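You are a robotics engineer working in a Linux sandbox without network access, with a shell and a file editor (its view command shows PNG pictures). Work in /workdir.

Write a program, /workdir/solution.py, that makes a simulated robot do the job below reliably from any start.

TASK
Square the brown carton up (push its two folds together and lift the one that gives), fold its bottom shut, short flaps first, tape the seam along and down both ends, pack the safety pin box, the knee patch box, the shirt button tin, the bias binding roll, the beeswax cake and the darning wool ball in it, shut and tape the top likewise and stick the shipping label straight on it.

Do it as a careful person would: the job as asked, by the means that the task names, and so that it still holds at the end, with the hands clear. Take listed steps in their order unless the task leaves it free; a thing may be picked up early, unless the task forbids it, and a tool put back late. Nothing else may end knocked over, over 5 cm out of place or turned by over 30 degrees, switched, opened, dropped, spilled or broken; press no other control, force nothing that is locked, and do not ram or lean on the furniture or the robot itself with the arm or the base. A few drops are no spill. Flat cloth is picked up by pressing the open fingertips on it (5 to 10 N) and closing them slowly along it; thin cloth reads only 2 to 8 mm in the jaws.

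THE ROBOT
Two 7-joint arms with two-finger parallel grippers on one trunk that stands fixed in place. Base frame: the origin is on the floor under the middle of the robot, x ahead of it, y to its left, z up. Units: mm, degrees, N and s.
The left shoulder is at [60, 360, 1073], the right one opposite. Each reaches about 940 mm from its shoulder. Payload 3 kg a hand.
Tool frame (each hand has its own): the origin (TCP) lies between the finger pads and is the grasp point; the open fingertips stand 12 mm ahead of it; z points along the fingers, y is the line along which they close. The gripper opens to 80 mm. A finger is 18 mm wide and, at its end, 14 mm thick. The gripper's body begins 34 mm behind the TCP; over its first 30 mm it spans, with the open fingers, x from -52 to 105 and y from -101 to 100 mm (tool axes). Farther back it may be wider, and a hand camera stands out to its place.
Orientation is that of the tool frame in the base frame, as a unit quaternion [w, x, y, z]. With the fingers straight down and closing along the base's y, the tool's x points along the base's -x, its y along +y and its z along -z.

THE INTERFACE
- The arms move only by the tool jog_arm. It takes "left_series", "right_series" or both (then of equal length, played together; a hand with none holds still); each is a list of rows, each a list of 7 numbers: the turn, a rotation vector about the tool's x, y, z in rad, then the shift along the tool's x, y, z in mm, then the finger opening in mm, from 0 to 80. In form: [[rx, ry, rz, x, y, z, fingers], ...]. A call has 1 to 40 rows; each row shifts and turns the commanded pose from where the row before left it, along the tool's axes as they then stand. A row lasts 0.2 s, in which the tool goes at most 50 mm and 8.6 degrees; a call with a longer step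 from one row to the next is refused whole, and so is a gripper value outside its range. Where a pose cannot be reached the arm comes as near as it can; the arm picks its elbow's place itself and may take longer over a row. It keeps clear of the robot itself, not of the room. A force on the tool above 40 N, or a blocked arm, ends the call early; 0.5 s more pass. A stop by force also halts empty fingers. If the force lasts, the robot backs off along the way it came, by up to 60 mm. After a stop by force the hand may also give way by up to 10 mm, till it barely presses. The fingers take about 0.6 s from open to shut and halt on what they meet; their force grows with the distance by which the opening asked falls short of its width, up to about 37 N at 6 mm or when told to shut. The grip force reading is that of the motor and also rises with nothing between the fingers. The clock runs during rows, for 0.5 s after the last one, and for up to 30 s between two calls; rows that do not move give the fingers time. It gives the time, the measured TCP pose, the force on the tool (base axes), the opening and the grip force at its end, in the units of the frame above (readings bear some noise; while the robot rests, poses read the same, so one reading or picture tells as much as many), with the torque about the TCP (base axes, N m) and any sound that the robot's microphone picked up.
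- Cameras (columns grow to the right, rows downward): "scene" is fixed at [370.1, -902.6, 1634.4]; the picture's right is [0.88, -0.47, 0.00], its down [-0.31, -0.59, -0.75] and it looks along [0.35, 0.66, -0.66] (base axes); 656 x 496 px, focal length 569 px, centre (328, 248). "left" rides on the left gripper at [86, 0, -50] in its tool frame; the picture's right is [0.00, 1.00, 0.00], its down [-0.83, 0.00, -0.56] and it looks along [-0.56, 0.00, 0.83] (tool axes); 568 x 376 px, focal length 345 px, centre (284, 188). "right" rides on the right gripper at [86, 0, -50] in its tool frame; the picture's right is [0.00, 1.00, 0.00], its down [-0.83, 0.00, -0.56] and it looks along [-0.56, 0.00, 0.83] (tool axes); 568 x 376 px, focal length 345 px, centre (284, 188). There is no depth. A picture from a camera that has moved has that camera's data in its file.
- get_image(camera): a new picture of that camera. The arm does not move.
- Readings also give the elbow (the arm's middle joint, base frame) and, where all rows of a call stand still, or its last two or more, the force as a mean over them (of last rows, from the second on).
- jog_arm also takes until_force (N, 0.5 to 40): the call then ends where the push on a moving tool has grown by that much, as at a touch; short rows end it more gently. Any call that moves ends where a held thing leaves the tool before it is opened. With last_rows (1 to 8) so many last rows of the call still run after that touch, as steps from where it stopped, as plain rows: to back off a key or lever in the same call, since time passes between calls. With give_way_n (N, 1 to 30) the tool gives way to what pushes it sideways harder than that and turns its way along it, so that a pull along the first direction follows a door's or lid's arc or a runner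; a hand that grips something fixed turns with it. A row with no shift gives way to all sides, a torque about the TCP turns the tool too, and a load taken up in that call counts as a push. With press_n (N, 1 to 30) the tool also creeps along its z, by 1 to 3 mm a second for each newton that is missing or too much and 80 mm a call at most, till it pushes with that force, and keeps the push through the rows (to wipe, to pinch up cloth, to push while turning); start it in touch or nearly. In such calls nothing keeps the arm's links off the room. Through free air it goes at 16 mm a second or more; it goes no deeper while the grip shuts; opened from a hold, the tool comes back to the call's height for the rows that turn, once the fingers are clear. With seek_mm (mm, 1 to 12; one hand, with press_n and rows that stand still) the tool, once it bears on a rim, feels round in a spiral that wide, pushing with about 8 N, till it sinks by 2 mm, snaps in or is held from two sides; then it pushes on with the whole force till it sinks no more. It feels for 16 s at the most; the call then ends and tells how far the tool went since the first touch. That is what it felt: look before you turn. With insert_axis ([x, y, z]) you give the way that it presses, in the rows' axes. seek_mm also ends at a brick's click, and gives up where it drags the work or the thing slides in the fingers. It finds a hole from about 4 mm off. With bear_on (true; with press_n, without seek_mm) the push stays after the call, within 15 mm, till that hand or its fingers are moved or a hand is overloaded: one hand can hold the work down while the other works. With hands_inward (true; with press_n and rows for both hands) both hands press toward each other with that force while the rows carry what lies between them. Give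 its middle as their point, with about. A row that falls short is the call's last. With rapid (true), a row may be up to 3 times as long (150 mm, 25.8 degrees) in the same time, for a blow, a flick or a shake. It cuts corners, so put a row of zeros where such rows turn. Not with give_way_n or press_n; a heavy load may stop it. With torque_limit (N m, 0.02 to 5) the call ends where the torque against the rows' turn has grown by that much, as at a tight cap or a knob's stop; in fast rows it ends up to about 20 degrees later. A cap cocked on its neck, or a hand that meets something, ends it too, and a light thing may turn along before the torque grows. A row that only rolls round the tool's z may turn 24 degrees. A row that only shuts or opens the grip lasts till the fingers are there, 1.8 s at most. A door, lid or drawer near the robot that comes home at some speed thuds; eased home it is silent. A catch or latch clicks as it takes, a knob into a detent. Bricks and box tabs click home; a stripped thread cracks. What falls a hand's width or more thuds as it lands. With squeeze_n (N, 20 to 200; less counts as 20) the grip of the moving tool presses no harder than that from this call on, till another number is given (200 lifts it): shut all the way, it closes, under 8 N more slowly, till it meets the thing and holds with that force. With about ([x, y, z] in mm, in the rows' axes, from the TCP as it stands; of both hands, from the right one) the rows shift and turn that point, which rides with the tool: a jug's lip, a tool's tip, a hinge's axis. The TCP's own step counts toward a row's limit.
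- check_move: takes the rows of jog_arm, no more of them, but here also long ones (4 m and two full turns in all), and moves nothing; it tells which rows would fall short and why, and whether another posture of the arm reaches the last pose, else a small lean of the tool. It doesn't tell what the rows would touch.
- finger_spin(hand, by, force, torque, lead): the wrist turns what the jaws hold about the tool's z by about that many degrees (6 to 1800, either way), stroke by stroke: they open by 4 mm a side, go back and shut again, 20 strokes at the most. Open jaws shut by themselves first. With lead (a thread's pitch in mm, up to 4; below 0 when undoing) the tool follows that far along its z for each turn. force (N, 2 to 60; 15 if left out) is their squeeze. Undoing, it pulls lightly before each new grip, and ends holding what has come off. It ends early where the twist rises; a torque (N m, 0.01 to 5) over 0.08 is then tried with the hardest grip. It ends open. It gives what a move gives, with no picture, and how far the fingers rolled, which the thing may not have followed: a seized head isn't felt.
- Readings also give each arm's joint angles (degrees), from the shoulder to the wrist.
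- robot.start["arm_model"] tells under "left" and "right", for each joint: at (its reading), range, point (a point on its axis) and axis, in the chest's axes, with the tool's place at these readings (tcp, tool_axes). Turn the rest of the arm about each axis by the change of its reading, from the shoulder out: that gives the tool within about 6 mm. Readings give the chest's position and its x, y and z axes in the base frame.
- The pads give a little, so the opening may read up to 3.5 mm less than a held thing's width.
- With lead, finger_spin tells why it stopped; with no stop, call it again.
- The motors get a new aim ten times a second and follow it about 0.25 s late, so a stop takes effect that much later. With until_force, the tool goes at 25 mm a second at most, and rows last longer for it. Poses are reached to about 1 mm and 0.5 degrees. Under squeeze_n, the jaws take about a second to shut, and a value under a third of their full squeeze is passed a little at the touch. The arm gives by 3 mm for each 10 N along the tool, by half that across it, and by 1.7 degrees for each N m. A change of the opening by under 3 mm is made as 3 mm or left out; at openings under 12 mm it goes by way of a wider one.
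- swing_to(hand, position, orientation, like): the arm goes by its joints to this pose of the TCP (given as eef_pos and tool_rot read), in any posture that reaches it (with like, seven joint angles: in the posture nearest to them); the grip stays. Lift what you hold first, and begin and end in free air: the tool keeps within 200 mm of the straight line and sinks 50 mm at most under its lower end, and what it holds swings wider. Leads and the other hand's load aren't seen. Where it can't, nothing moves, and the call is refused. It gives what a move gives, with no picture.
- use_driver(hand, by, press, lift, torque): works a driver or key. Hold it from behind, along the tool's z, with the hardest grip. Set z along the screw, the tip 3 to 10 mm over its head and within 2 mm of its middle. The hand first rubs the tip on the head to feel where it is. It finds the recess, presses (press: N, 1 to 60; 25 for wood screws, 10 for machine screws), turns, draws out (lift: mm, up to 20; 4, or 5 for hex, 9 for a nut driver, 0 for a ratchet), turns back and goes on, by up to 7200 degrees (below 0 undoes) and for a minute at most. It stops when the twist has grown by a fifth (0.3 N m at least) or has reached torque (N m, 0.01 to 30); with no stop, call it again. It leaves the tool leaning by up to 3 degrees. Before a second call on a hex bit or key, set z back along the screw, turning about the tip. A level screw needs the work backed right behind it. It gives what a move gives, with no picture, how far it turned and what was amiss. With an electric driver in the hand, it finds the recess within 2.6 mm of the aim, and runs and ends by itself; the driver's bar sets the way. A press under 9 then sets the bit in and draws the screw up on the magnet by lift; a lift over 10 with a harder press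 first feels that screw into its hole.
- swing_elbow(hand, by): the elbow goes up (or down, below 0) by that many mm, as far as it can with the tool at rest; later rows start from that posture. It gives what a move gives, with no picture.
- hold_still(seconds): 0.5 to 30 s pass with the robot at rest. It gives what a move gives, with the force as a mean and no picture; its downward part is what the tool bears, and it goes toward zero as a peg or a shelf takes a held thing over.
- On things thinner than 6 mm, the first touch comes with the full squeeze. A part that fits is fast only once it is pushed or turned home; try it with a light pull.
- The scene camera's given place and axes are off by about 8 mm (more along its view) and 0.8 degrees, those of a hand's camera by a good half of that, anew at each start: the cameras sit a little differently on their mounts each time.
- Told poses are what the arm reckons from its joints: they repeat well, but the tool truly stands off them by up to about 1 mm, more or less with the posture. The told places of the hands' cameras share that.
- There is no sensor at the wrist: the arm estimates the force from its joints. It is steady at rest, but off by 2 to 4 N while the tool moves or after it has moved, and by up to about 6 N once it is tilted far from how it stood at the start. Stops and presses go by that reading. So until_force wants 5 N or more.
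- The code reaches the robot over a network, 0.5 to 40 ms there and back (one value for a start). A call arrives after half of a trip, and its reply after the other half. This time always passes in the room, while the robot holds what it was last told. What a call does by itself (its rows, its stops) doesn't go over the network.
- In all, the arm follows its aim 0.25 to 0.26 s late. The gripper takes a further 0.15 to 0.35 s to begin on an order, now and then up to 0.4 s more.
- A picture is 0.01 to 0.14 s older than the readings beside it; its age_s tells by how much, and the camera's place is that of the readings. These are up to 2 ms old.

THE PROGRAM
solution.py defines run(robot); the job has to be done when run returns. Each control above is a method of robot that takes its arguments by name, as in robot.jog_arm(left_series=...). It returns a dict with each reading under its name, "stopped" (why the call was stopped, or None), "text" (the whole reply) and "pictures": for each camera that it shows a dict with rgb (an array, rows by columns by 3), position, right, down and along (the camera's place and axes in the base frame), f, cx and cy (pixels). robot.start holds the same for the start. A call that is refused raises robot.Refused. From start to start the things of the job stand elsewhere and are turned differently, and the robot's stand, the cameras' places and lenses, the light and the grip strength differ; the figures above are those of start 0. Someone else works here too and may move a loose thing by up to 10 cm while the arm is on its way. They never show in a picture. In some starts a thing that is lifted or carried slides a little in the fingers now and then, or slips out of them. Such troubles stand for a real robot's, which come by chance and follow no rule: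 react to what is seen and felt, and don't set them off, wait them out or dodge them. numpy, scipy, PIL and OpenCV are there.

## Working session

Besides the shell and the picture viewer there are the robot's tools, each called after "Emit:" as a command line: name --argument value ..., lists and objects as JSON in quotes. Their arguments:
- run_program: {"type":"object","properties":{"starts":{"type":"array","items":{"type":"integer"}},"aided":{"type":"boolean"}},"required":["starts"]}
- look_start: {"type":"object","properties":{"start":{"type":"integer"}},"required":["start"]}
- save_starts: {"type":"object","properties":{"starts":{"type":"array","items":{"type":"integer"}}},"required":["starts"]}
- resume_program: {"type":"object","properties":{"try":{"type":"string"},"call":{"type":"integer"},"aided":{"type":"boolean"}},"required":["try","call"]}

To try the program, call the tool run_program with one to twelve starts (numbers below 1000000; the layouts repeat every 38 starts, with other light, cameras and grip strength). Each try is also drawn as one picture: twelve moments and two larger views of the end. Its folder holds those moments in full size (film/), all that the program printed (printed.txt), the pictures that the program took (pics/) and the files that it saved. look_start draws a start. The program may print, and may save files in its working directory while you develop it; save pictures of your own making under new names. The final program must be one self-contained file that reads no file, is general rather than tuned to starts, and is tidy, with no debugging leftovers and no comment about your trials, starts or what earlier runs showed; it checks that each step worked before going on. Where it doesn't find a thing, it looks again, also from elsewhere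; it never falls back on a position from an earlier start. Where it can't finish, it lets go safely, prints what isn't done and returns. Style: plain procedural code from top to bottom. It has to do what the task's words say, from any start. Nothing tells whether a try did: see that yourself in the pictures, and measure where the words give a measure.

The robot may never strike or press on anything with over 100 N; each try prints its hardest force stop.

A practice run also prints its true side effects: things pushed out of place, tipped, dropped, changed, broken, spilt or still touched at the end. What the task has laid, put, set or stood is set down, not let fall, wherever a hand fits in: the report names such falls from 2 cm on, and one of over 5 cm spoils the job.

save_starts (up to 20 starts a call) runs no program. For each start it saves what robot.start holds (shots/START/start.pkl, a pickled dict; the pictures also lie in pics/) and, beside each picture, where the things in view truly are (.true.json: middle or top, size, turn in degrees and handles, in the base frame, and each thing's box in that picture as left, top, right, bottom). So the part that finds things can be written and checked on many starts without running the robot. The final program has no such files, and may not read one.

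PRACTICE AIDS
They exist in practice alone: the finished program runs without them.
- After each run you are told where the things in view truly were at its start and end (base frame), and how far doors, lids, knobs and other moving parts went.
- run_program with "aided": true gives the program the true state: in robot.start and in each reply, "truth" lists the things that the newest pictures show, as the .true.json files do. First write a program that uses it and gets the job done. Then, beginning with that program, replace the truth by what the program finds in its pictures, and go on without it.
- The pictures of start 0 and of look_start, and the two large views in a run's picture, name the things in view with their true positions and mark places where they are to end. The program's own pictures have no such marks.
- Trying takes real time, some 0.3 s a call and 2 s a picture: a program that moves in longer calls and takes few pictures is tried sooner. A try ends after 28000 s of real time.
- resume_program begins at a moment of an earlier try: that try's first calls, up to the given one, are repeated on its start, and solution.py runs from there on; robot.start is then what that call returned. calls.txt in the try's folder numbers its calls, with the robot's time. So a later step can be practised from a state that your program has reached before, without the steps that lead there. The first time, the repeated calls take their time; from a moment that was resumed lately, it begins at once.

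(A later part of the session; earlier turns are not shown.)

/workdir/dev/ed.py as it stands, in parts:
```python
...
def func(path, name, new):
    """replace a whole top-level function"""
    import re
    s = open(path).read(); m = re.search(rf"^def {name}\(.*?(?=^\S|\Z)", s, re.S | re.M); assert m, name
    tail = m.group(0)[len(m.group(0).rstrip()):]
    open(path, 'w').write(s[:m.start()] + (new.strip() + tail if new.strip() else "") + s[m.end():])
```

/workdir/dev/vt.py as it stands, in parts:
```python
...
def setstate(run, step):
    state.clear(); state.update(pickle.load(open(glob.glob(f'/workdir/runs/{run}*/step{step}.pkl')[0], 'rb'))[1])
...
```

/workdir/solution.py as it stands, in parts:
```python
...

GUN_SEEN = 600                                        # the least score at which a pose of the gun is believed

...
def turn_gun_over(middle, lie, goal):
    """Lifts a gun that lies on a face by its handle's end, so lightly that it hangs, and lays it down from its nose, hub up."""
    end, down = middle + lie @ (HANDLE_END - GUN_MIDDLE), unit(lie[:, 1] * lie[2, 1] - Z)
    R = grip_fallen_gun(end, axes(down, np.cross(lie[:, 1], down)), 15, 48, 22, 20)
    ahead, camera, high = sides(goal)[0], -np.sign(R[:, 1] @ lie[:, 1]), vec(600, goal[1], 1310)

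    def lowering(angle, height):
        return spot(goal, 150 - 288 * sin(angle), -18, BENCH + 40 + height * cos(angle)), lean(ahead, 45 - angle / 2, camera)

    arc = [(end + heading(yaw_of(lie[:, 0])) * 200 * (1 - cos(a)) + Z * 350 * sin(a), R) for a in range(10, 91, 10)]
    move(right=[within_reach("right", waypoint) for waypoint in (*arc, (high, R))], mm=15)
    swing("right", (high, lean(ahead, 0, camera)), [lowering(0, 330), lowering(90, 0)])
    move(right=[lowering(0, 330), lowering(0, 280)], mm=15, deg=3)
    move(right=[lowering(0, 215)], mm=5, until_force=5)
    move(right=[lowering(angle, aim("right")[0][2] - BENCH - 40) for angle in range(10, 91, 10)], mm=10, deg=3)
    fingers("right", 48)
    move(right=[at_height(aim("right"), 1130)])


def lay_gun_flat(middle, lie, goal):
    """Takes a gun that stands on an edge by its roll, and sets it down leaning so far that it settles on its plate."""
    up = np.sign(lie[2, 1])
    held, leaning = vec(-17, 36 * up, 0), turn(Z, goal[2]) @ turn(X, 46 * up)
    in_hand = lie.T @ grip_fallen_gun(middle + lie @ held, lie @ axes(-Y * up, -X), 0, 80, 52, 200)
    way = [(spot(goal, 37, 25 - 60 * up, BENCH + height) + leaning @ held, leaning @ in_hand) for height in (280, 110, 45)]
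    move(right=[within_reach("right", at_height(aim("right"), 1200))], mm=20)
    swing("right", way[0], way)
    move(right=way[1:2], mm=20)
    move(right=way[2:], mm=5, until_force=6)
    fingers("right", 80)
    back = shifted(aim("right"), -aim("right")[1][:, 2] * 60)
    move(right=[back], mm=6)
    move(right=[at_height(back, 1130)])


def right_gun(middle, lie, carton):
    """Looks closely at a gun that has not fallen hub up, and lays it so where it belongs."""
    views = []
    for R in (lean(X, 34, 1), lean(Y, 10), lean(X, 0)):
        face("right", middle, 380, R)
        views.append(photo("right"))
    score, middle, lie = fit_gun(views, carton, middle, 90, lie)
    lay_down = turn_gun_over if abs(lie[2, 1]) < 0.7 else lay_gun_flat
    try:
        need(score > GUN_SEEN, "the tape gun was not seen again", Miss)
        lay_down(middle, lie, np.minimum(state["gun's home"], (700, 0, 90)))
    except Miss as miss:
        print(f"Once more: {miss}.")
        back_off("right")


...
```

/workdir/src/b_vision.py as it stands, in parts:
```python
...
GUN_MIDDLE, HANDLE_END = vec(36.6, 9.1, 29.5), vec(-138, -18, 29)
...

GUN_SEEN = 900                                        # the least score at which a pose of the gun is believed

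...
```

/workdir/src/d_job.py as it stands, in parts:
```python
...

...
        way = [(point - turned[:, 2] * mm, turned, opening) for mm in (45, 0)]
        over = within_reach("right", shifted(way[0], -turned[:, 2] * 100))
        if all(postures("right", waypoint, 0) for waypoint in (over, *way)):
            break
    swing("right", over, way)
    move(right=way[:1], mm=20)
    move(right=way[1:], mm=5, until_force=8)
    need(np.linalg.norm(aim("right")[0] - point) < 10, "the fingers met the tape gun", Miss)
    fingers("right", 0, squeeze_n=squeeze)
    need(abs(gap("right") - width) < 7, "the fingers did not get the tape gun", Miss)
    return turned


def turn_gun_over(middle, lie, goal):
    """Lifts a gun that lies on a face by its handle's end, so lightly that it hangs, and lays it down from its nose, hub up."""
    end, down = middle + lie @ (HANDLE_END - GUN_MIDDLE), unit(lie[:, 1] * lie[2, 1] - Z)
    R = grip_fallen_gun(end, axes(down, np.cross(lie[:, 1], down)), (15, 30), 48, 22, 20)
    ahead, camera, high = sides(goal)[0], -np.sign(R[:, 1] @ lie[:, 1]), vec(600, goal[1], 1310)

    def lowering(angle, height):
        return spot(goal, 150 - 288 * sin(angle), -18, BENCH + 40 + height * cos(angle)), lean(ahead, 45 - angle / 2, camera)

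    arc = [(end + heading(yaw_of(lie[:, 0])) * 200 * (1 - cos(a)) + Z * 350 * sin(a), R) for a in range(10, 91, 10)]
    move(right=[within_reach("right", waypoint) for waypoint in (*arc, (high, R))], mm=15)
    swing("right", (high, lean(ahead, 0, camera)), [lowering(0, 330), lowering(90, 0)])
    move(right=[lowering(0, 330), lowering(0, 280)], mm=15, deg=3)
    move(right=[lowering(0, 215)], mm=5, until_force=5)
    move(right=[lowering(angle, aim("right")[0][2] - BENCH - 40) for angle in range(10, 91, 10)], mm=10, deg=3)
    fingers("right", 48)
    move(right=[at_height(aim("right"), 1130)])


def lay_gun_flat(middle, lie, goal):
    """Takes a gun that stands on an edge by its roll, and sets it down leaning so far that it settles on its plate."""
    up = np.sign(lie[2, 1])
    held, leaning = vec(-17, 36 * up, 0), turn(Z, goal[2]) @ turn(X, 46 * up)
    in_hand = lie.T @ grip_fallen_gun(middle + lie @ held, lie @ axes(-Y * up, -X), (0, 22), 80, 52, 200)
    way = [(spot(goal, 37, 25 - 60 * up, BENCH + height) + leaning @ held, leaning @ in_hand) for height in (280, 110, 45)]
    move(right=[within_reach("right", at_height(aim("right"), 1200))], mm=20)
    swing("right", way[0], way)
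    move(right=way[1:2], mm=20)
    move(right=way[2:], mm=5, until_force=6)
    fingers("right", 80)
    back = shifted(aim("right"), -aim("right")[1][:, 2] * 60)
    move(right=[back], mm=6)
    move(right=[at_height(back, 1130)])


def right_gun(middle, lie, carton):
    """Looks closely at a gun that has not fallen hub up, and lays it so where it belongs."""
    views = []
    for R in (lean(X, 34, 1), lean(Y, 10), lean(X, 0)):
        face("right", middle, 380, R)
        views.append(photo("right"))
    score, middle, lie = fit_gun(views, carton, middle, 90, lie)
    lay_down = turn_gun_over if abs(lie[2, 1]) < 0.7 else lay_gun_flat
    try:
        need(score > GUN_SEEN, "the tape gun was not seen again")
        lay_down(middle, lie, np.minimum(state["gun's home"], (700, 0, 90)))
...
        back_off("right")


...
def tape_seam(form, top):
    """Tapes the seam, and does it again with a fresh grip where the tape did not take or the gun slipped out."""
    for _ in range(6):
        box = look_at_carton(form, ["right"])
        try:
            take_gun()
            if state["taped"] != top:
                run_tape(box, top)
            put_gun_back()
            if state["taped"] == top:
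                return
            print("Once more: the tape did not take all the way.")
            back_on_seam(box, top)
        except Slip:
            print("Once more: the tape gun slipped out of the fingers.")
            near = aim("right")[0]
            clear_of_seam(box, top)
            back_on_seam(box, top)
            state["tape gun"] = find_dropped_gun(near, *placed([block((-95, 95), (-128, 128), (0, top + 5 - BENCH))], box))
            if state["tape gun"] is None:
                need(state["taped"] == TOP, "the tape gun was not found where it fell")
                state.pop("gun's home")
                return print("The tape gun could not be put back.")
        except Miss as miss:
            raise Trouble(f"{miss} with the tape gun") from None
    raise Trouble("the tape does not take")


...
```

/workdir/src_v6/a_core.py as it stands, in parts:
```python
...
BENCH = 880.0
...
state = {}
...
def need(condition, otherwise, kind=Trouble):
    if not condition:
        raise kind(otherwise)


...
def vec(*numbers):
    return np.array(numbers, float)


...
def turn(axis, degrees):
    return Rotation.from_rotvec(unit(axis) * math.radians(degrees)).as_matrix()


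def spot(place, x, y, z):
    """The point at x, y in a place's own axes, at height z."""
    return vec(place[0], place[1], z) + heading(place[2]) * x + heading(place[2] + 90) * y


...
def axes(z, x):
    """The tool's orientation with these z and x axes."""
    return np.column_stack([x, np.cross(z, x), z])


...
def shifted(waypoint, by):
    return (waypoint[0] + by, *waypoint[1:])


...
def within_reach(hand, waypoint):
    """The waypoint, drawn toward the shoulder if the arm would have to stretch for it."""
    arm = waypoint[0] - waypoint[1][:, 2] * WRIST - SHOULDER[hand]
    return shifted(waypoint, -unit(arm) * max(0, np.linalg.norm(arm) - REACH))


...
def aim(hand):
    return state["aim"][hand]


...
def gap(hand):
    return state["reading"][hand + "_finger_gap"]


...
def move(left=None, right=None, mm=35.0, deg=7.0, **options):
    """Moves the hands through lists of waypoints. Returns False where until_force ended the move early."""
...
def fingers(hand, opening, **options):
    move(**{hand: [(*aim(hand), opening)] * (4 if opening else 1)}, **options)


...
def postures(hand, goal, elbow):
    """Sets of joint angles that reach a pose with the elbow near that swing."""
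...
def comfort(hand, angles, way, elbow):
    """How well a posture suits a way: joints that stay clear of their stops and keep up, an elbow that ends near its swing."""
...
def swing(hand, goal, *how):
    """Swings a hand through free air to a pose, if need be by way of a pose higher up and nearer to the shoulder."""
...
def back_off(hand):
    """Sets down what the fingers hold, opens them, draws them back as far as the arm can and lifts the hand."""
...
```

Emit:
run_program --starts '[3,7,11,15,23,29]' --aided true

```text
start 3: the program ran to its end; ended at 105 s after 52 calls; force stops 0; side effects: none; picture: runs/118_start3/film.png
truly, at the start (base frame, mm): brown carton middle [714.0, 76.0, 882.0], turned -80.0 degrees; safety pin box middle [862.0, 448.0, 896.0], turned -157.0 degrees; brown carton inside top [675.0, 69.0, 958.0], turned -80.0 degrees; knee patch box middle [774.0, 418.0, 898.0], turned -165.0 degrees; shirt button tin middle [687.0, 389.0, 897.0], turned -157.0 degrees; bias binding roll middle [891.0, 361.0, 899.0], turned -165.0 degrees; beeswax cake middle [804.0, 331.0, 896.0], turned -157.0 degrees; darning wool ball middle [717.0, 302.0, 901.0], turned -165.0 degrees; shipping label middle [722.0, -508.0, 955.0], turned -102.0 degrees; brown carton back bottom flap middle [657.0, -87.0, 891.0], turned to 0.0 degrees (shut 90.0, open 0.0); brown carton back wall middle [740.0, -72.0, 891.0], turned to 178.0 degrees (shut 90.0, open 0.0); brown carton front bottom flap middle [631.0, 61.0, 882.0], turned to 0.0 degrees (shut 90.0, open 0.0); brown carton left bottom flap middle [629.0, 96.0, 888.0], turned to 0.0 degrees (shut 90.0, open 0.0); brown carton left wall middle [707.0, 110.0, 888.0], turned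 to 2.0 degrees (shut 90.0, open 0.0); brown carton back top flap middle [822.0, -57.0, 891.0], turned to 0.0 degrees (shut 90.0, open 0.0); teal tape gun middle [751.0, -334.0, 909.0], turned -5.0 degrees
truly, at the end (base frame, mm): brown carton middle [714.0, 76.0, 882.0], turned -80.0 degrees; safety pin box middle [862.0, 448.0, 896.0], turned -157.0 degrees; brown carton inside top [675.0, 69.0, 958.0], turned -80.0 degrees; knee patch box middle [774.0, 418.0, 898.0], turned -165.0 degrees; shirt button tin middle [687.0, 389.0, 897.0], turned -157.0 degrees; bias binding roll middle [891.0, 361.0, 899.0], turned -165.0 degrees; beeswax cake middle [804.0, 331.0, 896.0], turned -157.0 degrees; darning wool ball middle [717.0, 302.0, 901.0], turned -165.0 degrees; shipping label middle [722.0, -508.0, 955.0], turned -102.0 degrees; teal tape gun middle [729.0, -328.0, 957.0], turned 46.0 degrees; brown carton right bottom flap middle [667.0, -120.0, 884.0], turned to -0.0 degrees (shut 90.0, open 0.0); brown carton back bottom flap middle [657.0, -87.0, 891.0], turned to 0.0 degrees (shut 90.0, open 0.0); label feeder middle [747.0, -514.0, 917.0], turned -102.0 degrees; brown carton right wall middle [746.0, -107.0, 884.0], turned to 2.0 degrees (shut 90.0, open 0.0); brown carton back wall middle [740.0, -72.0, 891.0], turned to 178.0 degrees (shut 90.0, open 0.0); brown carton back top flap middle [822.0, -57.0, 891.0], turned to 0.0 degrees (shut 90.0, open 0.0)
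truly, parts that move: brown carton back bottom flap turns from 90 (shut) to 0 (open) degrees: 0 at the start, 0 to 0 on the way, 0 at the end; brown carton back wall turns from 90 (shut) to 0 (open) degrees: 178 at the start, 178 to 178 on the way, 178 at the end; brown carton front bottom flap turns from 90 (shut) to 0 (open) degrees: 0 at the start, 0 to 0 on the way, 0 at the end; brown carton left bottom flap turns from 90 (shut) to 0 (open) degrees: 0 at the start, 0 to 0 on the way, 0 at the end; brown carton left wall turns from 90 (shut) to 0 (open) degrees: 2 at the start, 2 to 2 on the way, 2 at the end; brown carton back top flap turns from 90 (shut) to 0 (open) degrees: 0 at the start, 0 to 0 on the way, 0 at the end; brown carton right wall turns from 90 (shut) to 0 (open) degrees: 2 at the start, 2 to 2 on the way, 2 at the end; brown carton right bottom flap turns from 90 (shut) to 0 (open) degrees: -0 at the start, -0 to -0 on the way, -0 at the end
TROUBLE in drops no posture reaches a pose

start 7: the program ran to its end; ended at 163 s after 69 calls; force stops 0; side effects: kit gun on the floor; picture: runs/118_start7/film.png
truly, at the start (base frame, mm): brown carton middle [685.0, -10.0, 882.0], turned -90.0 degrees; safety pin box middle [737.0, 239.0, 896.0], turned 14.0 degrees; brown carton inside top [645.0, -10.0, 958.0], turned -90.0 degrees; knee patch box middle [827.0, 256.0, 898.0], turned 6.0 degrees; shirt button tin middle [918.0, 273.0, 897.0], turned 14.0 degrees; bias binding roll middle [720.0, 330.0, 899.0], turned 6.0 degrees; beeswax cake middle [811.0, 347.0, 896.0], turned 14.0 degrees; darning wool ball middle [901.0, 363.0, 901.0], turned 6.0 degrees; shipping label middle [634.0, -510.0, 955.0], turned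 -90.0 degrees; brown carton back bottom flap middle [601.0, -160.0, 891.0], turned to 0.0 degrees (shut 90.0, open 0.0); brown carton back wall middle [685.0, -160.0, 891.0], turned to 178.0 degrees (shut 90.0, open 0.0); brown carton back top flap middle [769.0, -160.0, 891.0], turned to 0.0 degrees (shut 90.0, open 0.0); brown carton front bottom flap middle [601.0, -10.0, 882.0], turned to 0.0 degrees (shut 90.0, open 0.0); brown carton left bottom flap middle [605.0, 25.0, 888.0], turned to 0.0 degrees (shut 90.0, open 0.0); brown carton left wall middle [685.0, 25.0, 888.0], turned to 2.0 degrees (shut 90.0, open 0.0); teal tape gun middle [710.0, -369.0, 909.0], turned 0.0 degrees
truly, at the end (base frame, mm): brown carton middle [720.0, 5.0, 882.0], turned -105.0 degrees; safety pin box middle [737.0, 239.0, 896.0], turned 14.0 degrees; brown carton inside top [682.0, 16.0, 958.0], turned -105.0 degrees; knee patch box middle [827.0, 256.0, 898.0], turned 6.0 degrees; shirt button tin middle [918.0, 273.0, 897.0], turned 14.0 degrees; bias binding roll middle [720.0, 330.0, 899.0], turned 6.0 degrees; beeswax cake middle [811.0, 347.0, 896.0], turned 14.0 degrees; darning wool ball middle [901.0, 363.0, 901.0], turned 6.0 degrees; shipping label middle [634.0, -510.0, 955.0], turned -90.0 degrees; label feeder middle [660.0, -510.0, 917.0], turned -90.0 degrees; repair ticket middle [620.0, 560.0, 881.0], turned -90.0 degrees; brown carton right bottom flap middle [594.0, -152.0, 884.0], turned to -0.0 degrees (shut 90.0, open 0.0)
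truly, parts that move: brown carton back bottom flap turns from 90 (shut) to 0 (open) degrees: 0 at the start, 0 to 0 on the way, 0 at the end; brown carton back wall turns from 90 (shut) to 0 (open) degrees: 178 at the start, 178 to 178 on the way, 178 at the end; brown carton back top flap turns from 90 (shut) to 0 (open) degrees: 0 at the start, 0 to 0 on the way, 0 at the end; brown carton front bottom flap turns from 90 (shut) to 0 (open) degrees: 0 at the start, 0 to 0 on the way, 0 at the end; brown carton left bottom flap turns from 90 (shut) to 0 (open) degrees: 0 at the start, 0 to 0 on the way, 0 at the end; brown carton left wall turns from 90 (shut) to 0 (open) degrees: 2 at the start, 2 to 2 on the way, 2 at the end; brown carton right wall turns from 90 (shut) to 0 (open) degrees: 2 at the start, 2 to 2 on the way, 2 at the end; brown carton right top flap turns from 90 (shut) to 0 (open) degrees: -0 at the start, -0 to -0 on the way, -0 at the end
Once more: the tape gun was not seen again.
TROUBLE in drops gun lost

start 11: the program ran to its end; ended at 244 s after 113 calls; force stops 0; side effects: kit gun on the floor; picture: runs/118_start11/film.png
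truly, at the start (base frame, mm): brown carton middle [731.0, 75.0, 882.0], turned -90.0 degrees; safety pin box middle [616.0, 341.0, 896.0], turned 13.0 degrees; brown carton inside top [691.0, 75.0, 958.0], turned -90.0 degrees; knee patch box middle [707.0, 355.0, 898.0], turned 5.0 degrees; shirt button tin middle [798.0, 370.0, 897.0], turned 13.0 degrees; bias binding roll middle [601.0, 431.0, 899.0], turned 5.0 degrees; beeswax cake middle [692.0, 446.0, 896.0], turned 13.0 degrees; darning wool ball middle [783.0, 461.0, 901.0], turned 5.0 degrees; shipping label middle [604.0, -435.0, 955.0], turned -89.0 degrees; brown carton back bottom flap middle [647.0, -75.0, 891.0], turned to 0.0 degrees (shut 90.0, open 0.0); brown carton back wall middle [731.0, -75.0, 891.0], turned to 178.0 degrees (shut 90.0, open 0.0); teal tape gun middle [701.0, -276.0, 909.0], turned -1.0 degrees; brown carton front bottom flap middle [647.0, 75.0, 882.0], turned to 0.0 degrees (shut 90.0, open 0.0); brown carton back top flap middle [815.0, -75.0, 891.0], turned to 0.0 degrees (shut 90.0, open 0.0); brown carton left bottom flap middle [651.0, 110.0, 888.0], turned to 0.0 degrees (shut 90.0, open 0.0); order tray middle [700.0, 401.0, 887.0], turned 9.0 degrees
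truly, at the end (base frame, mm): brown carton middle [764.0, 82.0, 882.0], turned -106.0 degrees; safety pin box middle [616.0, 341.0, 896.0], turned 13.0 degrees; brown carton inside top [726.0, 93.0, 958.0], turned -106.0 degrees; knee patch box middle [707.0, 355.0, 898.0], turned 5.0 degrees; shirt button tin middle [798.0, 370.0, 897.0], turned 13.0 degrees; bias binding roll middle [601.0, 431.0, 899.0], turned 5.0 degrees; beeswax cake middle [692.0, 446.0, 896.0], turned 13.0 degrees; darning wool ball middle [783.0, 461.0, 901.0], turned 5.0 degrees; shipping label middle [604.0, -435.0, 955.0], turned -89.0 degrees; label feeder middle [630.0, -434.0, 917.0], turned -89.0 degrees; order tray middle [700.0, 401.0, 887.0], turned 9.0 degrees
truly, parts that move: brown carton back bottom flap turns from 90 (shut) to 0 (open) degrees: 0 at the start, 0 to 0.3 on the way, 0.3 at the end; brown carton back wall turns from 90 (shut) to 0 (open) degrees: 178 at the start, 178 to 178 on the way, 178 at the end; brown carton front bottom flap turns from 90 (shut) to 0 (open) degrees: 0 at the start, 0 to 0 on the way, -0 at the end; brown carton back top flap turns from 90 (shut) to 0 (open) degrees: 0 at the start, 0 to 0.3 on the way, 0.3 at the end; brown carton left bottom flap turns from 90 (shut) to 0 (open) degrees: 0 at the start, 0 to 0 on the way, 0 at the end; brown carton left wall turns from 90 (shut) to 0 (open) degrees: 2 at the start, 2 to 2 on the way, 2 at the end; brown carton right wall turns from 90 (shut) to 0 (open) degrees: 2 at the start, 2 to 2 on the way, 2 at the end; brown carton right bottom flap turns from 90 (shut) to 0 (open) degrees: -0 at the start, -0 to -0 on the way, 0 at the end
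TROUBLE in drops gun lost

start 15: the program ran to its end; ended at 299 s after 134 calls; force stops 0; side effects: none; picture: runs/118_start15/film.png
truly, at the start (base frame, mm): brown carton middle [578.0, 26.0, 882.0], turned -72.0 degrees; safety pin box middle [594.0, 458.0, 896.0], turned -96.0 degrees; brown carton inside top [540.0, 14.0, 958.0], turned -72.0 degrees; knee patch box middle [579.0, 367.0, 898.0], turned -104.0 degrees; shirt button tin middle [563.0, 277.0, 897.0], turned -96.0 degrees; bias binding roll middle [685.0, 443.0, 899.0], turned -104.0 degrees; beeswax cake middle [669.0, 352.0, 896.0], turned -96.0 degrees; darning wool ball middle [654.0, 261.0, 901.0], turned -104.0 degrees; shipping label middle [567.0, -488.0, 955.0], turned -97.0 degrees; brown carton back bottom flap middle [543.0, -142.0, 891.0], turned to 0.0 degrees (shut 90.0, open 0.0); brown carton back wall middle [623.0, -117.0, 891.0], turned to 178.0 degrees (shut 90.0, open 0.0); brown carton right bottom flap middle [557.0, -174.0, 884.0], turned to -0.0 degrees (shut 90.0, open 0.0); order tray middle [624.0, 360.0, 887.0], turned -100.0 degrees; brown carton back top flap middle [703.0, -91.0, 891.0], turned to 0.0 degrees (shut 90.0, open 0.0); brown carton right top flap middle [710.0, -126.0, 884.0], turned to -0.0 degrees (shut 90.0, open 0.0); teal tape gun middle [596.0, -318.0, 909.0], turned -4.0 degrees
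truly, at the end (base frame, mm): brown carton middle [596.0, 66.0, 882.0], turned -78.0 degrees; safety pin box middle [594.0, 458.0, 896.0], turned -96.0 degrees; brown carton inside top [557.0, 58.0, 958.0], turned -78.0 degrees; knee patch box middle [579.0, 368.0, 898.0], turned -104.0 degrees; shirt button tin middle [563.0, 277.0, 897.0], turned -96.0 degrees; bias binding roll middle [685.0, 443.0, 899.0], turned -104.0 degrees; beeswax cake middle [670.0, 352.0, 896.0], turned -96.0 degrees; darning wool ball middle [654.0, 261.0, 901.0], turned -104.0 degrees; shipping label middle [567.0, -488.0, 955.0], turned -97.0 degrees; teal tape gun middle [597.0, -319.0, 909.0], turned -4.0 degrees; label feeder middle [593.0, -491.0, 917.0], turned -97.0 degrees; brown carton right bottom flap middle [558.0, -132.0, 884.0], turned to -0.0 degrees (shut 90.0, open 0.0); brown carton back bottom flap middle [546.0, -98.0, 891.0], turned to 0.4 degrees (shut 90.0, open 0.0); brown carton right wall middle [636.0, -115.0, 884.0], turned to 2.0 degrees (shut 90.0, open 0.0); brown carton back wall middle [628.0, -80.0, 891.0], turned to 178.0 degrees (shut 90.0, open 0.0); repair ticket middle [520.0, 610.0, 881.0], turned -90.0 degrees
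truly, parts that move: brown carton back bottom flap turns from 90 (shut) to 0 (open) degrees: 0 at the start, 0 to 0.4 on the way, 0.4 at the end; brown carton back wall turns from 90 (shut) to 0 (open) degrees: 178 at the start, 178 to 178 on the way, 178 at the end; brown carton right bottom flap turns from 90 (shut) to 0 (open) degrees: -0 at the start, -0 to -0 on the way, -0 at the end; brown carton back top flap turns from 90 (shut) to 0 (open) degrees: 0 at the start, 0 to 0 on the way, 0 at the end; brown carton right top flap turns from 90 (shut) to 0 (open) degrees: -0 at the start, -0 to -0 on the way, 0 at the end; brown carton front bottom flap turns from 90 (shut) to 0 (open) degrees: 0 at the start, 0 to 0 on the way, 0 at the end; gummed tape dispenser lever turns from 0 (shut) to 65 (open) degrees: -0 at the start, -0 to -0 on the way, -0 at the end; brown carton right wall turns from 90 (shut) to 0 (open) degrees: 2 at the start, 2 to 2 on the way, 2 at the end
ALL DONE

start 23: the program ran to its end; ended at 229 s after 112 calls; force stops 0; side effects: none; picture: runs/118_start23/film.png
truly, at the start (base frame, mm): brown carton middle [605.0, 81.0, 882.0], turned -79.0 degrees; safety pin box middle [783.0, 406.0, 896.0], turned -166.0 degrees; brown carton inside top [566.0, 73.0, 958.0], turned -79.0 degrees; knee patch box middle [692.0, 391.0, 898.0], turned -174.0 degrees; shirt button tin middle [601.0, 376.0, 897.0], turned -166.0 degrees; bias binding roll middle [798.0, 316.0, 899.0], turned -174.0 degrees; beeswax cake middle [707.0, 300.0, 896.0], turned -166.0 degrees; darning wool ball middle [617.0, 285.0, 901.0], turned -174.0 degrees; shipping label middle [488.0, -450.0, 955.0], turned -84.0 degrees; brown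 carton back bottom flap middle [552.0, -82.0, 891.0], turned to 0.0 degrees (shut 90.0, open 0.0); brown carton right bottom flap middle [562.0, -116.0, 884.0], turned to -0.0 degrees (shut 90.0, open 0.0); brown carton back wall middle [634.0, -66.0, 891.0], turned to 178.0 degrees (shut 90.0, open 0.0); brown carton right wall middle [641.0, -101.0, 884.0], turned to 2.0 degrees (shut 90.0, open 0.0); brown carton front bottom flap middle [523.0, 65.0, 882.0], turned to 0.0 degrees (shut 90.0, open 0.0); teal tape gun middle [629.0, -293.0, 909.0], turned -3.0 degrees; brown carton left bottom flap middle [520.0, 100.0, 888.0], turned to 0.0 degrees (shut 90.0, open 0.0)
truly, at the end (base frame, mm): brown carton middle [633.0, 115.0, 882.0], turned -90.0 degrees; safety pin box middle [783.0, 406.0, 896.0], turned -166.0 degrees; brown carton inside top [594.0, 115.0, 959.0], turned -90.0 degrees; knee patch box middle [692.0, 391.0, 898.0], turned -174.0 degrees; bias binding roll middle [798.0, 316.0, 899.0], turned -174.0 degrees; beeswax cake middle [707.0, 300.0, 896.0], turned -166.0 degrees; darning wool ball middle [617.0, 285.0, 901.0], turned -174.0 degrees; shipping label middle [488.0, -450.0, 955.0], turned -84.0 degrees; teal tape gun middle [629.0, -293.0, 909.0], turned -3.0 degrees; label feeder middle [514.0, -448.0, 917.0], turned -84.0 degrees; brown carton right bottom flap middle [554.0, -71.0, 884.0], turned to -0.0 degrees (shut 90.0, open 0.0); brown carton right wall middle [634.0, -71.0, 884.0], turned to 2.0 degrees (shut 90.0, open 0.0); brown carton back bottom flap middle [550.0, -36.0, 891.0], turned to 0.1 degrees (shut 90.0, open 0.0); brown carton back wall middle [634.0, -35.0, 891.0], turned to 178.0 degrees (shut 90.0, open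 0.0); brown carton right top flap middle [714.0, -70.0, 884.0], turned to -0.0 degrees (shut 90.0, open 0.0); brown carton back top flap middle [718.0, -35.0, 891.0], turned to 0.0 degrees (shut 90.0, open 0.0)
truly, parts that move: brown carton back bottom flap turns from 90 (shut) to 0 (open) degrees: 0 at the start, 0 to 0.1 on the way, 0.1 at the end; brown carton right bottom flap turns from 90 (shut) to 0 (open) degrees: -0 at the start, -0 to -0 on the way, -0 at the end; brown carton back wall turns from 90 (shut) to 0 (open) degrees: 178 at the start, 178 to 178 on the way, 178 at the end; brown carton right wall turns from 90 (shut) to 0 (open) degrees: 2 at the start, 2 to 2 on the way, 2 at the end; brown carton front bottom flap turns from 90 (shut) to 0 (open) degrees: 0 at the start, 0 to 0 on the way, 0 at the end; brown carton left bottom flap turns from 90 (shut) to 0 (open) degrees: 0 at the start, 0 to 0 on the way, 0 at the end; brown carton back top flap turns from 90 (shut) to 0 (open) degrees: 0 at the start, 0 to 0 on the way, 0 at the end; brown carton right top flap turns from 90 (shut) to 0 (open) degrees: -0 at the start, -0 to -0 on the way, -0 at the end
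ALL DONE

start 29: the program ran to its end; ended at 337 s after 126 calls; force stops 0; side effects: kit gun on the floor; picture: runs/118_start29/film.png
truly, at the start (base frame, mm): brown carton middle [645.0, 76.0, 882.0], turned -78.0 degrees; safety pin box middle [845.0, 424.0, 896.0], turned -168.0 degrees; brown carton inside top [606.0, 68.0, 958.0], turned -78.0 degrees; knee patch box middle [754.0, 411.0, 898.0], turned -176.0 degrees; shirt button tin middle [663.0, 399.0, 897.0], turned -168.0 degrees; bias binding roll middle [857.0, 333.0, 899.0], turned -176.0 degrees; beeswax cake middle [766.0, 320.0, 896.0], turned -168.0 degrees; darning wool ball middle [675.0, 308.0, 901.0], turned -176.0 degrees; shipping label middle [600.0, -431.0, 955.0], turned -111.0 degrees; brown carton back bottom flap middle [594.0, -88.0, 891.0], turned to 0.0 degrees (shut 90.0, open 0.0); brown carton back wall middle [676.0, -70.0, 891.0], turned to 178.0 degrees (shut 90.0, open 0.0); brown carton back top flap middle [758.0, -53.0, 891.0], turned to 0.0 degrees (shut 90.0, open 0.0); brown carton front bottom flap middle [563.0, 59.0, 882.0], turned to 0.0 degrees (shut 90.0, open 0.0); teal tape gun middle [715.0, -270.0, 909.0], turned -1.0 degrees; brown carton left bottom flap middle [559.0, 94.0, 888.0], turned to 0.0 degrees (shut 90.0, open 0.0); brown carton left wall middle [637.0, 111.0, 888.0], turned to 2.0 degrees (shut 90.0, open 0.0)
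truly, at the end (base frame, mm): brown carton middle [646.0, 96.0, 882.0], turned -80.0 degrees; safety pin box middle [845.0, 424.0, 896.0], turned -168.0 degrees; brown carton inside top [607.0, 89.0, 959.0], turned -80.0 degrees; knee patch box middle [754.0, 411.0, 898.0], turned -176.0 degrees; shirt button tin middle [663.0, 399.0, 897.0], turned -168.0 degrees; bias binding roll middle [857.0, 333.0, 899.0], turned -176.0 degrees; beeswax cake middle [766.0, 320.0, 896.0], turned -168.0 degrees; darning wool ball middle [675.0, 308.0, 901.0], turned -176.0 degrees; shipping label middle [600.0, -431.0, 955.0], turned -111.0 degrees; label feeder middle [624.0, -440.0, 917.0], turned -111.0 degrees; brown carton right bottom flap middle [600.0, -101.0, 884.0], turned to 0.0 degrees (shut 90.0, open 0.0); brown carton back bottom flap middle [590.0, -67.0, 891.0], turned to 0.0 degrees (shut 90.0, open 0.0)
truly, parts that move: brown carton back bottom flap turns from 90 (shut) to 0 (open) degrees: 0 at the start, 0 to 0 on the way, 0 at the end; brown carton back wall turns from 90 (shut) to 0 (open) degrees: 178 at the start, 178 to 178 on the way, 178 at the end; brown carton back top flap turns from 90 (shut) to 0 (open) degrees: 0 at the start, 0 to 0 on the way, 0 at the end; brown carton front bottom flap turns from 90 (shut) to 0 (open) degrees: 0 at the start, 0 to 0 on the way, 0 at the end; brown carton left bottom flap turns from 90 (shut) to 0 (open) degrees: 0 at the start, 0 to 0 on the way, 0 at the end; brown carton left wall turns from 90 (shut) to 0 (open) degrees: 2 at the start, 2 to 2 on the way, 2 at the end; brown carton right top flap turns from 90 (shut) to 0 (open) degrees: -0 at the start, -0 to -0 on the way, 0 at the end; brown carton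 right wall turns from 90 (shut) to 0 (open) degrees: 2 at the start, 2 to 2 on the way, 2 at the end
Once more: the tape gun was not seen again.
Once more: the tape gun was not seen again.
Once more: the tape gun was not seen again.
Once more: the tape gun was not seen again.
TROUBLE in drops gun lost
```

```bash
cd /workdir; for s in 3 7 11 15 23 29; do echo "== $s"; grep -E "DROP|RESULT|   gun |TROUBLE|BACK|drop trouble|left the tool" runs/118_start$s/log.txt | cut -c1-150; done
```

```text
== 3
DROP 0
   gun 1701 [ 736. -321.  955.] 47 [-0.37 -0.93  0.01] true ([729.0, -328.0, 957.0], 46.0, 90)
   gun 1553 [ 732. -323.  954.] 47 [-0.47 -0.88  0.01] true ([729.0, -328.0, 957.0], 46.0, 90)
TROUBLE no posture reaches a pose ['do:1721', 'drops:1861', 'find_dropped_gun:1392', 'right_gun:1377', 'lay_gun_flat:1355', 'grip_fallen_gun:1323', 's
== 7
DROP 0
   gun 423 [ 671. -531.  940.] 159 [ 0.19 -0.44 -0.88] true ([674.0, -328.0, 1172.0], -9.0, 90)
   gun 749 [ 499. -398. 1053.] -105 [-0.71  0.04 -0.7 ] true ([674.0, -328.0, 1172.0], -9.0, 90)
   gun 339 [ 493. -533.  854.] 119 [-0.05  0.08 -1.  ] true ([674.0, -328.0, 1172.0], -9.0, 90)
   BACK OFF right
   gun 329 [ 477. -244.  890.] 56 [ 0.68 -0.53 -0.5 ] true ([674.0, -328.0, 1172.0], -9.0, 90)
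   gun 344 [ 620. -711.  863.] -178 [ 0.21 -0.28 -0.94] true ([674.0, -328.0, 1172.0], -9.0, 90)
   gun 536 [ 502. -541.  966.] -113 [ 0.82 -0.13 -0.56] true ([674.0, -328.0, 1172.0], -9.0, 90)
RESULT 0 None
TROUBLE gun lost ['do:1721', 'drops:1863']
== 11
DROP 0
   gun 1727 [ 716. -284.  933.] 40 [-0.03 -1.    0.03] true ([712.0, -288.0, 944.0], 40.0, 90)
   gun 2125 [ 714. -287.  939.] 40 [-0.02 -1.    0.  ] true ([712.0, -288.0, 944.0], 40.0, 90)
RESULT 0 [ 699.2100371  -219.1411212    -0.95399601]
DROP 2
RESULT 2 [ 714.81215996 -343.8686691   -16.78404867]
DROP 1
   gun 318 [ 450. -157.  896.] 41 [ 0.29 -0.47 -0.83] true ([754.0, -292.0, 1178.0], -2.0, 35)
   gun 323 [ 454. -283.  939.] 43 [ 0.47 -0.78 -0.41] true ([754.0, -292.0, 1178.0], -2.0, 35)
   gun 286 [464. -22. 942.] 57 [ 0.66 -0.74 -0.12] true ([754.0, -292.0, 1178.0], -2.0, 35)
RESULT 1 None
TROUBLE gun lost ['do:1721', 'drops:1863']
== 15
DROP 0
   gun 1838 [ 630. -332.  930.] 14 [-0.41 -0.87  0.26] true ([629.0, -345.0, 957.0], 12.0, 90)
   gun 2000 [ 631. -344.  955.] 12 [-0.47 -0.88  0.02] true ([629.0, -345.0, 957.0], 12.0, 90)
RESULT 0 [ 600.17847176 -269.74433524   -3.45987211]
DROP 2
RESULT 2 [ 649.77771372 -397.6328831    -5.54887121]
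DROP 1
   gun 1405 [ 567. -358.  911.] 31 [-0.04 -0.08 -1.  ] true ([571.0, -361.0, 907.0], 32.0, 176)
   gun 1914 [ 571. -360.  904.] 31 [ 0.07  0.04 -1.  ] true ([571.0, -361.0, 907.0], 32.0, 176)
RESULT 1 [ 609.23729941 -318.43437897   -5.45913916]
== 23
DROP 0
   gun 2194 [ 655. -317.  921.] 22 [ 0.14 -0.99  0.02] true ([646.0, -324.0, 944.0], 23.0, 90)
   gun 2589 [ 648. -320.  938.] 24 [-0.01 -1.    0.07] true ([646.0, -324.0, 944.0], 23.0, 90)
RESULT 0 [ 630.29372947 -252.29290168  -12.62910957]
DROP 2
RESULT 2 [ 582.72765071 -309.59600743   18.69185572]
DROP 1
RESULT 1 [ 622.48399526 -302.1345194    17.54580049]
== 29
DROP 0
   gun 534 [ 496. -185.  972.] -111 [ 0.07  0.31 -0.95] true ([692.0, -226.0, 1172.0], -16.0, 90)
   gun 656 [ 490. -270. 1010.] -101 [-0.6   0.2  -0.78] true ([692.0, -226.0, 1172.0], -16.0, 90)
   gun 454 [ 573. -402.  885.] -75 [ 0.43 -0.32 -0.84] true ([692.0, -226.0, 1172.0], -16.0, 90)
   BACK OFF right
   gun 429 [ 493. -627.  981.] 90 [-0.5  -0.59 -0.64] true ([692.0, -226.0, 1172.0], -16.0, 90)
   gun 595 [ 492. -253.  967.] -102 [-0.62  0.04 -0.78] true ([692.0, -226.0, 1172.0], -16.0, 90)
   gun 637 [ 503. -135. 1005.] -107 [ 0.13  0.28 -0.95] true ([692.0, -226.0, 1172.0], -16.0, 90)
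   gun 366 [ 495. -280.  851.] 126 [-0.17  0.1  -0.98] true ([692.0, -226.0, 1172.0], -16.0, 90)
   BACK OFF right
   gun 564 [ 499. -136. 1006.] -106 [ 0.09  0.35 -0.93] true ([692.0, -226.0, 1172.0], -16.0, 90)
   gun 482 [ 569. -396.  922.] -73 [ 0.17  0.13 -0.98] true ([692.0, -226.0, 1172.0], -16.0, 90)
   gun 869 [ 446. -310. 1117.] -47 [-0.41  0.31 -0.86] true ([692.0, -226.0, 1172.0], -16.0, 90)
   gun 336 [ 561. -400.  933.] -64 [-0.25 -0.29 -0.92] true ([692.0, -226.0, 1172.0], -16.0, 90)
   BACK OFF right
   gun 497 [ 499. -592.  973.] -116 [ 0.86 -0.16 -0.48] true ([692.0, -226.0, 1172.0], -16.0, 90)
   gun 566 [ 490. -283.  944.] -102 [-0.59  0.02 -0.81] true ([692.0, -226.0, 1172.0], -16.0, 90)
   gun 744 [ 497.  -89. 1040.] -110 [ 0.37  0.54 -0.76] true ([692.0, -226.0, 1172.0], -16.0, 90)
   gun 336 [ 491. -228.  855.] 119 [-0.09  0.05 -0.99] true ([692.0, -226.0, 1172.0], -16.0, 90)
   BACK OFF right
   gun 215 [ 512. -174.  904.] -173 [0.26 0.93 0.27] true ([692.0, -226.0, 1172.0], -16.0, 90)
   gun 406 [ 541. -441.  885.] -17 [ 0.18  0.18 -0.97] true ([692.0, -226.0, 1172.0], -16.0, 90)
   gun 549 [ 495. -127.  979.] -109 [ 0.18  0.26 -0.95] true ([692.0, -226.0, 1172.0], -16.0, 90)
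RESULT 0 None
TROUBLE gun lost ['do:1721', 'drops:1863']
```

```bash
cd /workdir; python3 - <<'E'
import sys; sys.path.insert(0,'dev'); from ed import *
func(D, 'grip_fallen_gun', '''def grip_fallen_gun(point, R, tilts, opening, width, squeeze):
    """Grips a point of the gun, with the hand either way round and its camera's side raised by a tilt. Returns the hand's axes."""
    for tilt, roll in itertools.product(tilts, (0, 180)):
        turned = R @ turn(Z, roll) @ turn(Y, tilt)
        way = [(point - turned[:, 2] * mm, turned, opening) for mm in (45, 0)]
        over = within_reach("right", shifted(way[0], -turned[:, 2] * 100))
        if all(postures("right", waypoint, 0) for waypoint in (over, *way)):
            break
    swing("right", over, way)
    move(right=way[:1], mm=20)
    move(right=way[1:], mm=5, until_force=8)
    need(np.linalg.norm(aim("right")[0] - point) < 10, "the fingers met the tape gun", Miss)
    fingers("right", 0, squeeze_n=squeeze)
    need(abs(gap("right") - width) < 7, "the fingers did not get the tape gun", Miss)
    return turned
''')
sub(D, 'np.cross(lie[:, 1], down)), 15, 48, 22, 20)', 'np.cross(lie[:, 1], down)), (15, 30), 48, 22, 20)')
sub(D, 'lie @ axes(-Y * up, -X), 0, 80, 52, 200)', 'lie @ axes(-Y * up, -X), (0, 22), 80, 52, 200)')
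sub(D, '''    except Miss as miss:
        print(f"Once more: {miss}.")
        back_off("right")
''', '''    except Trouble as trouble:
        print(f"Once more: {trouble}.")
        back_off("right")
''')
sub(D, '''"the tape gun was not seen again", Miss)''', '''"the tape gun was not seen again")''')
sub(B, 'GUN_SEEN = 600 ', 'GUN_SEEN = 900 ')
sub(D, '''"""Grips a point of the gun, with the hand either way round and its camera's side raised by a tilt. Returns the hand's axes."""''',
       '''"""Grips a point of the gun, the hand either way round and its camera's side raised by a tilt. Returns the hand's axes."""''')
E
cd dev; cat > g11.py <<'E'
import vt
from vt import *
setstate('111_start172', 4); state['reading'] = {'right_joint angles': [-10,-34,0,128,0,86,-11]}
lie = turn(Z, 47) @ turn(X, -90) @ turn(Z, 28); print(lie[2]); up = -1
middle = vec(732, -323, 954) + lie @ (GUN_MIDDLE - vec(0, 0, 29)); held = vec(-17, 36 * up, 0); point = middle + lie @ held
for tilt, roll in itertools.product((0, 22), (0, 180)):
    turned = lie @ axes(-Y * up, -X) @ turn(Z, roll) @ turn(Y, tilt)
    way = [(point - turned[:, 2] * mm, turned) for mm in (45, 0)]; over = within_reach("right", shifted(way[0], -turned[:, 2] * 100))
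    leaning = turn(Z, -5) @ turn(X, 46 * up)
    w2 = [(spot((700, -334, -5), 37, 25 - 60 * up, BENCH + height) + leaning @ held, leaning @ lie.T @ turned) for height in (280, 110, 45)]
    print(tilt, roll, turned[:, 2], [len(postures("right", w, 0)) for w in (over, *way)], max([comfort("right", q, w2, 0) for q in postures("right", w2[0], 0)], default=-99))
E
OMP_NUM_THREADS=1 python3 g11.py; cd ..; ./b.sh a_core.py b_vision.py c_find.py d_job.py; awk 'length>130' solution.py; grep -nE "truth|pickle|open\(|DEV|log\(" solution.py; rm -rf src_v7; cp -r src src_v7
```

```text
[-0.47 -0.88  0.  ]
0 0 [-0.32 -0.34 -0.88] [2, 2, 2] 23.057838953249398
0 180 [-0.32 -0.34 -0.88] [0, 0, 2] -20.16630354168416
22 0 [-0.52 -0.56 -0.64] [0, 0, 0] 22.07521379720828
22 180 [-0.07 -0.08 -0.99] [2, 4, 4] -89.35476273234653
built
606:    slopes = [ndimage.gaussian_gradient_magnitude(layer, 1.2)[::2, ::2] for layer in cv2.split(np.log(view["rgb"] + 20.0))]
```

```bash
cd /workdir && wc -l solution.py && python3 -m py_compile solution.py && ls runs | tail -5 && grep -n "open(\|pickle\|truth\|import " solution.py
```

```text
1750 solution.py
118_start15
118_start23
118_start29
118_start3
118_start7
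6:import contextlib
7:import itertools
8:import math
10:import cv2
11:import numpy as np
12:from scipy import ndimage
13:from scipy.optimize import least_squares
14:from scipy.spatial.transform import Rotation
```

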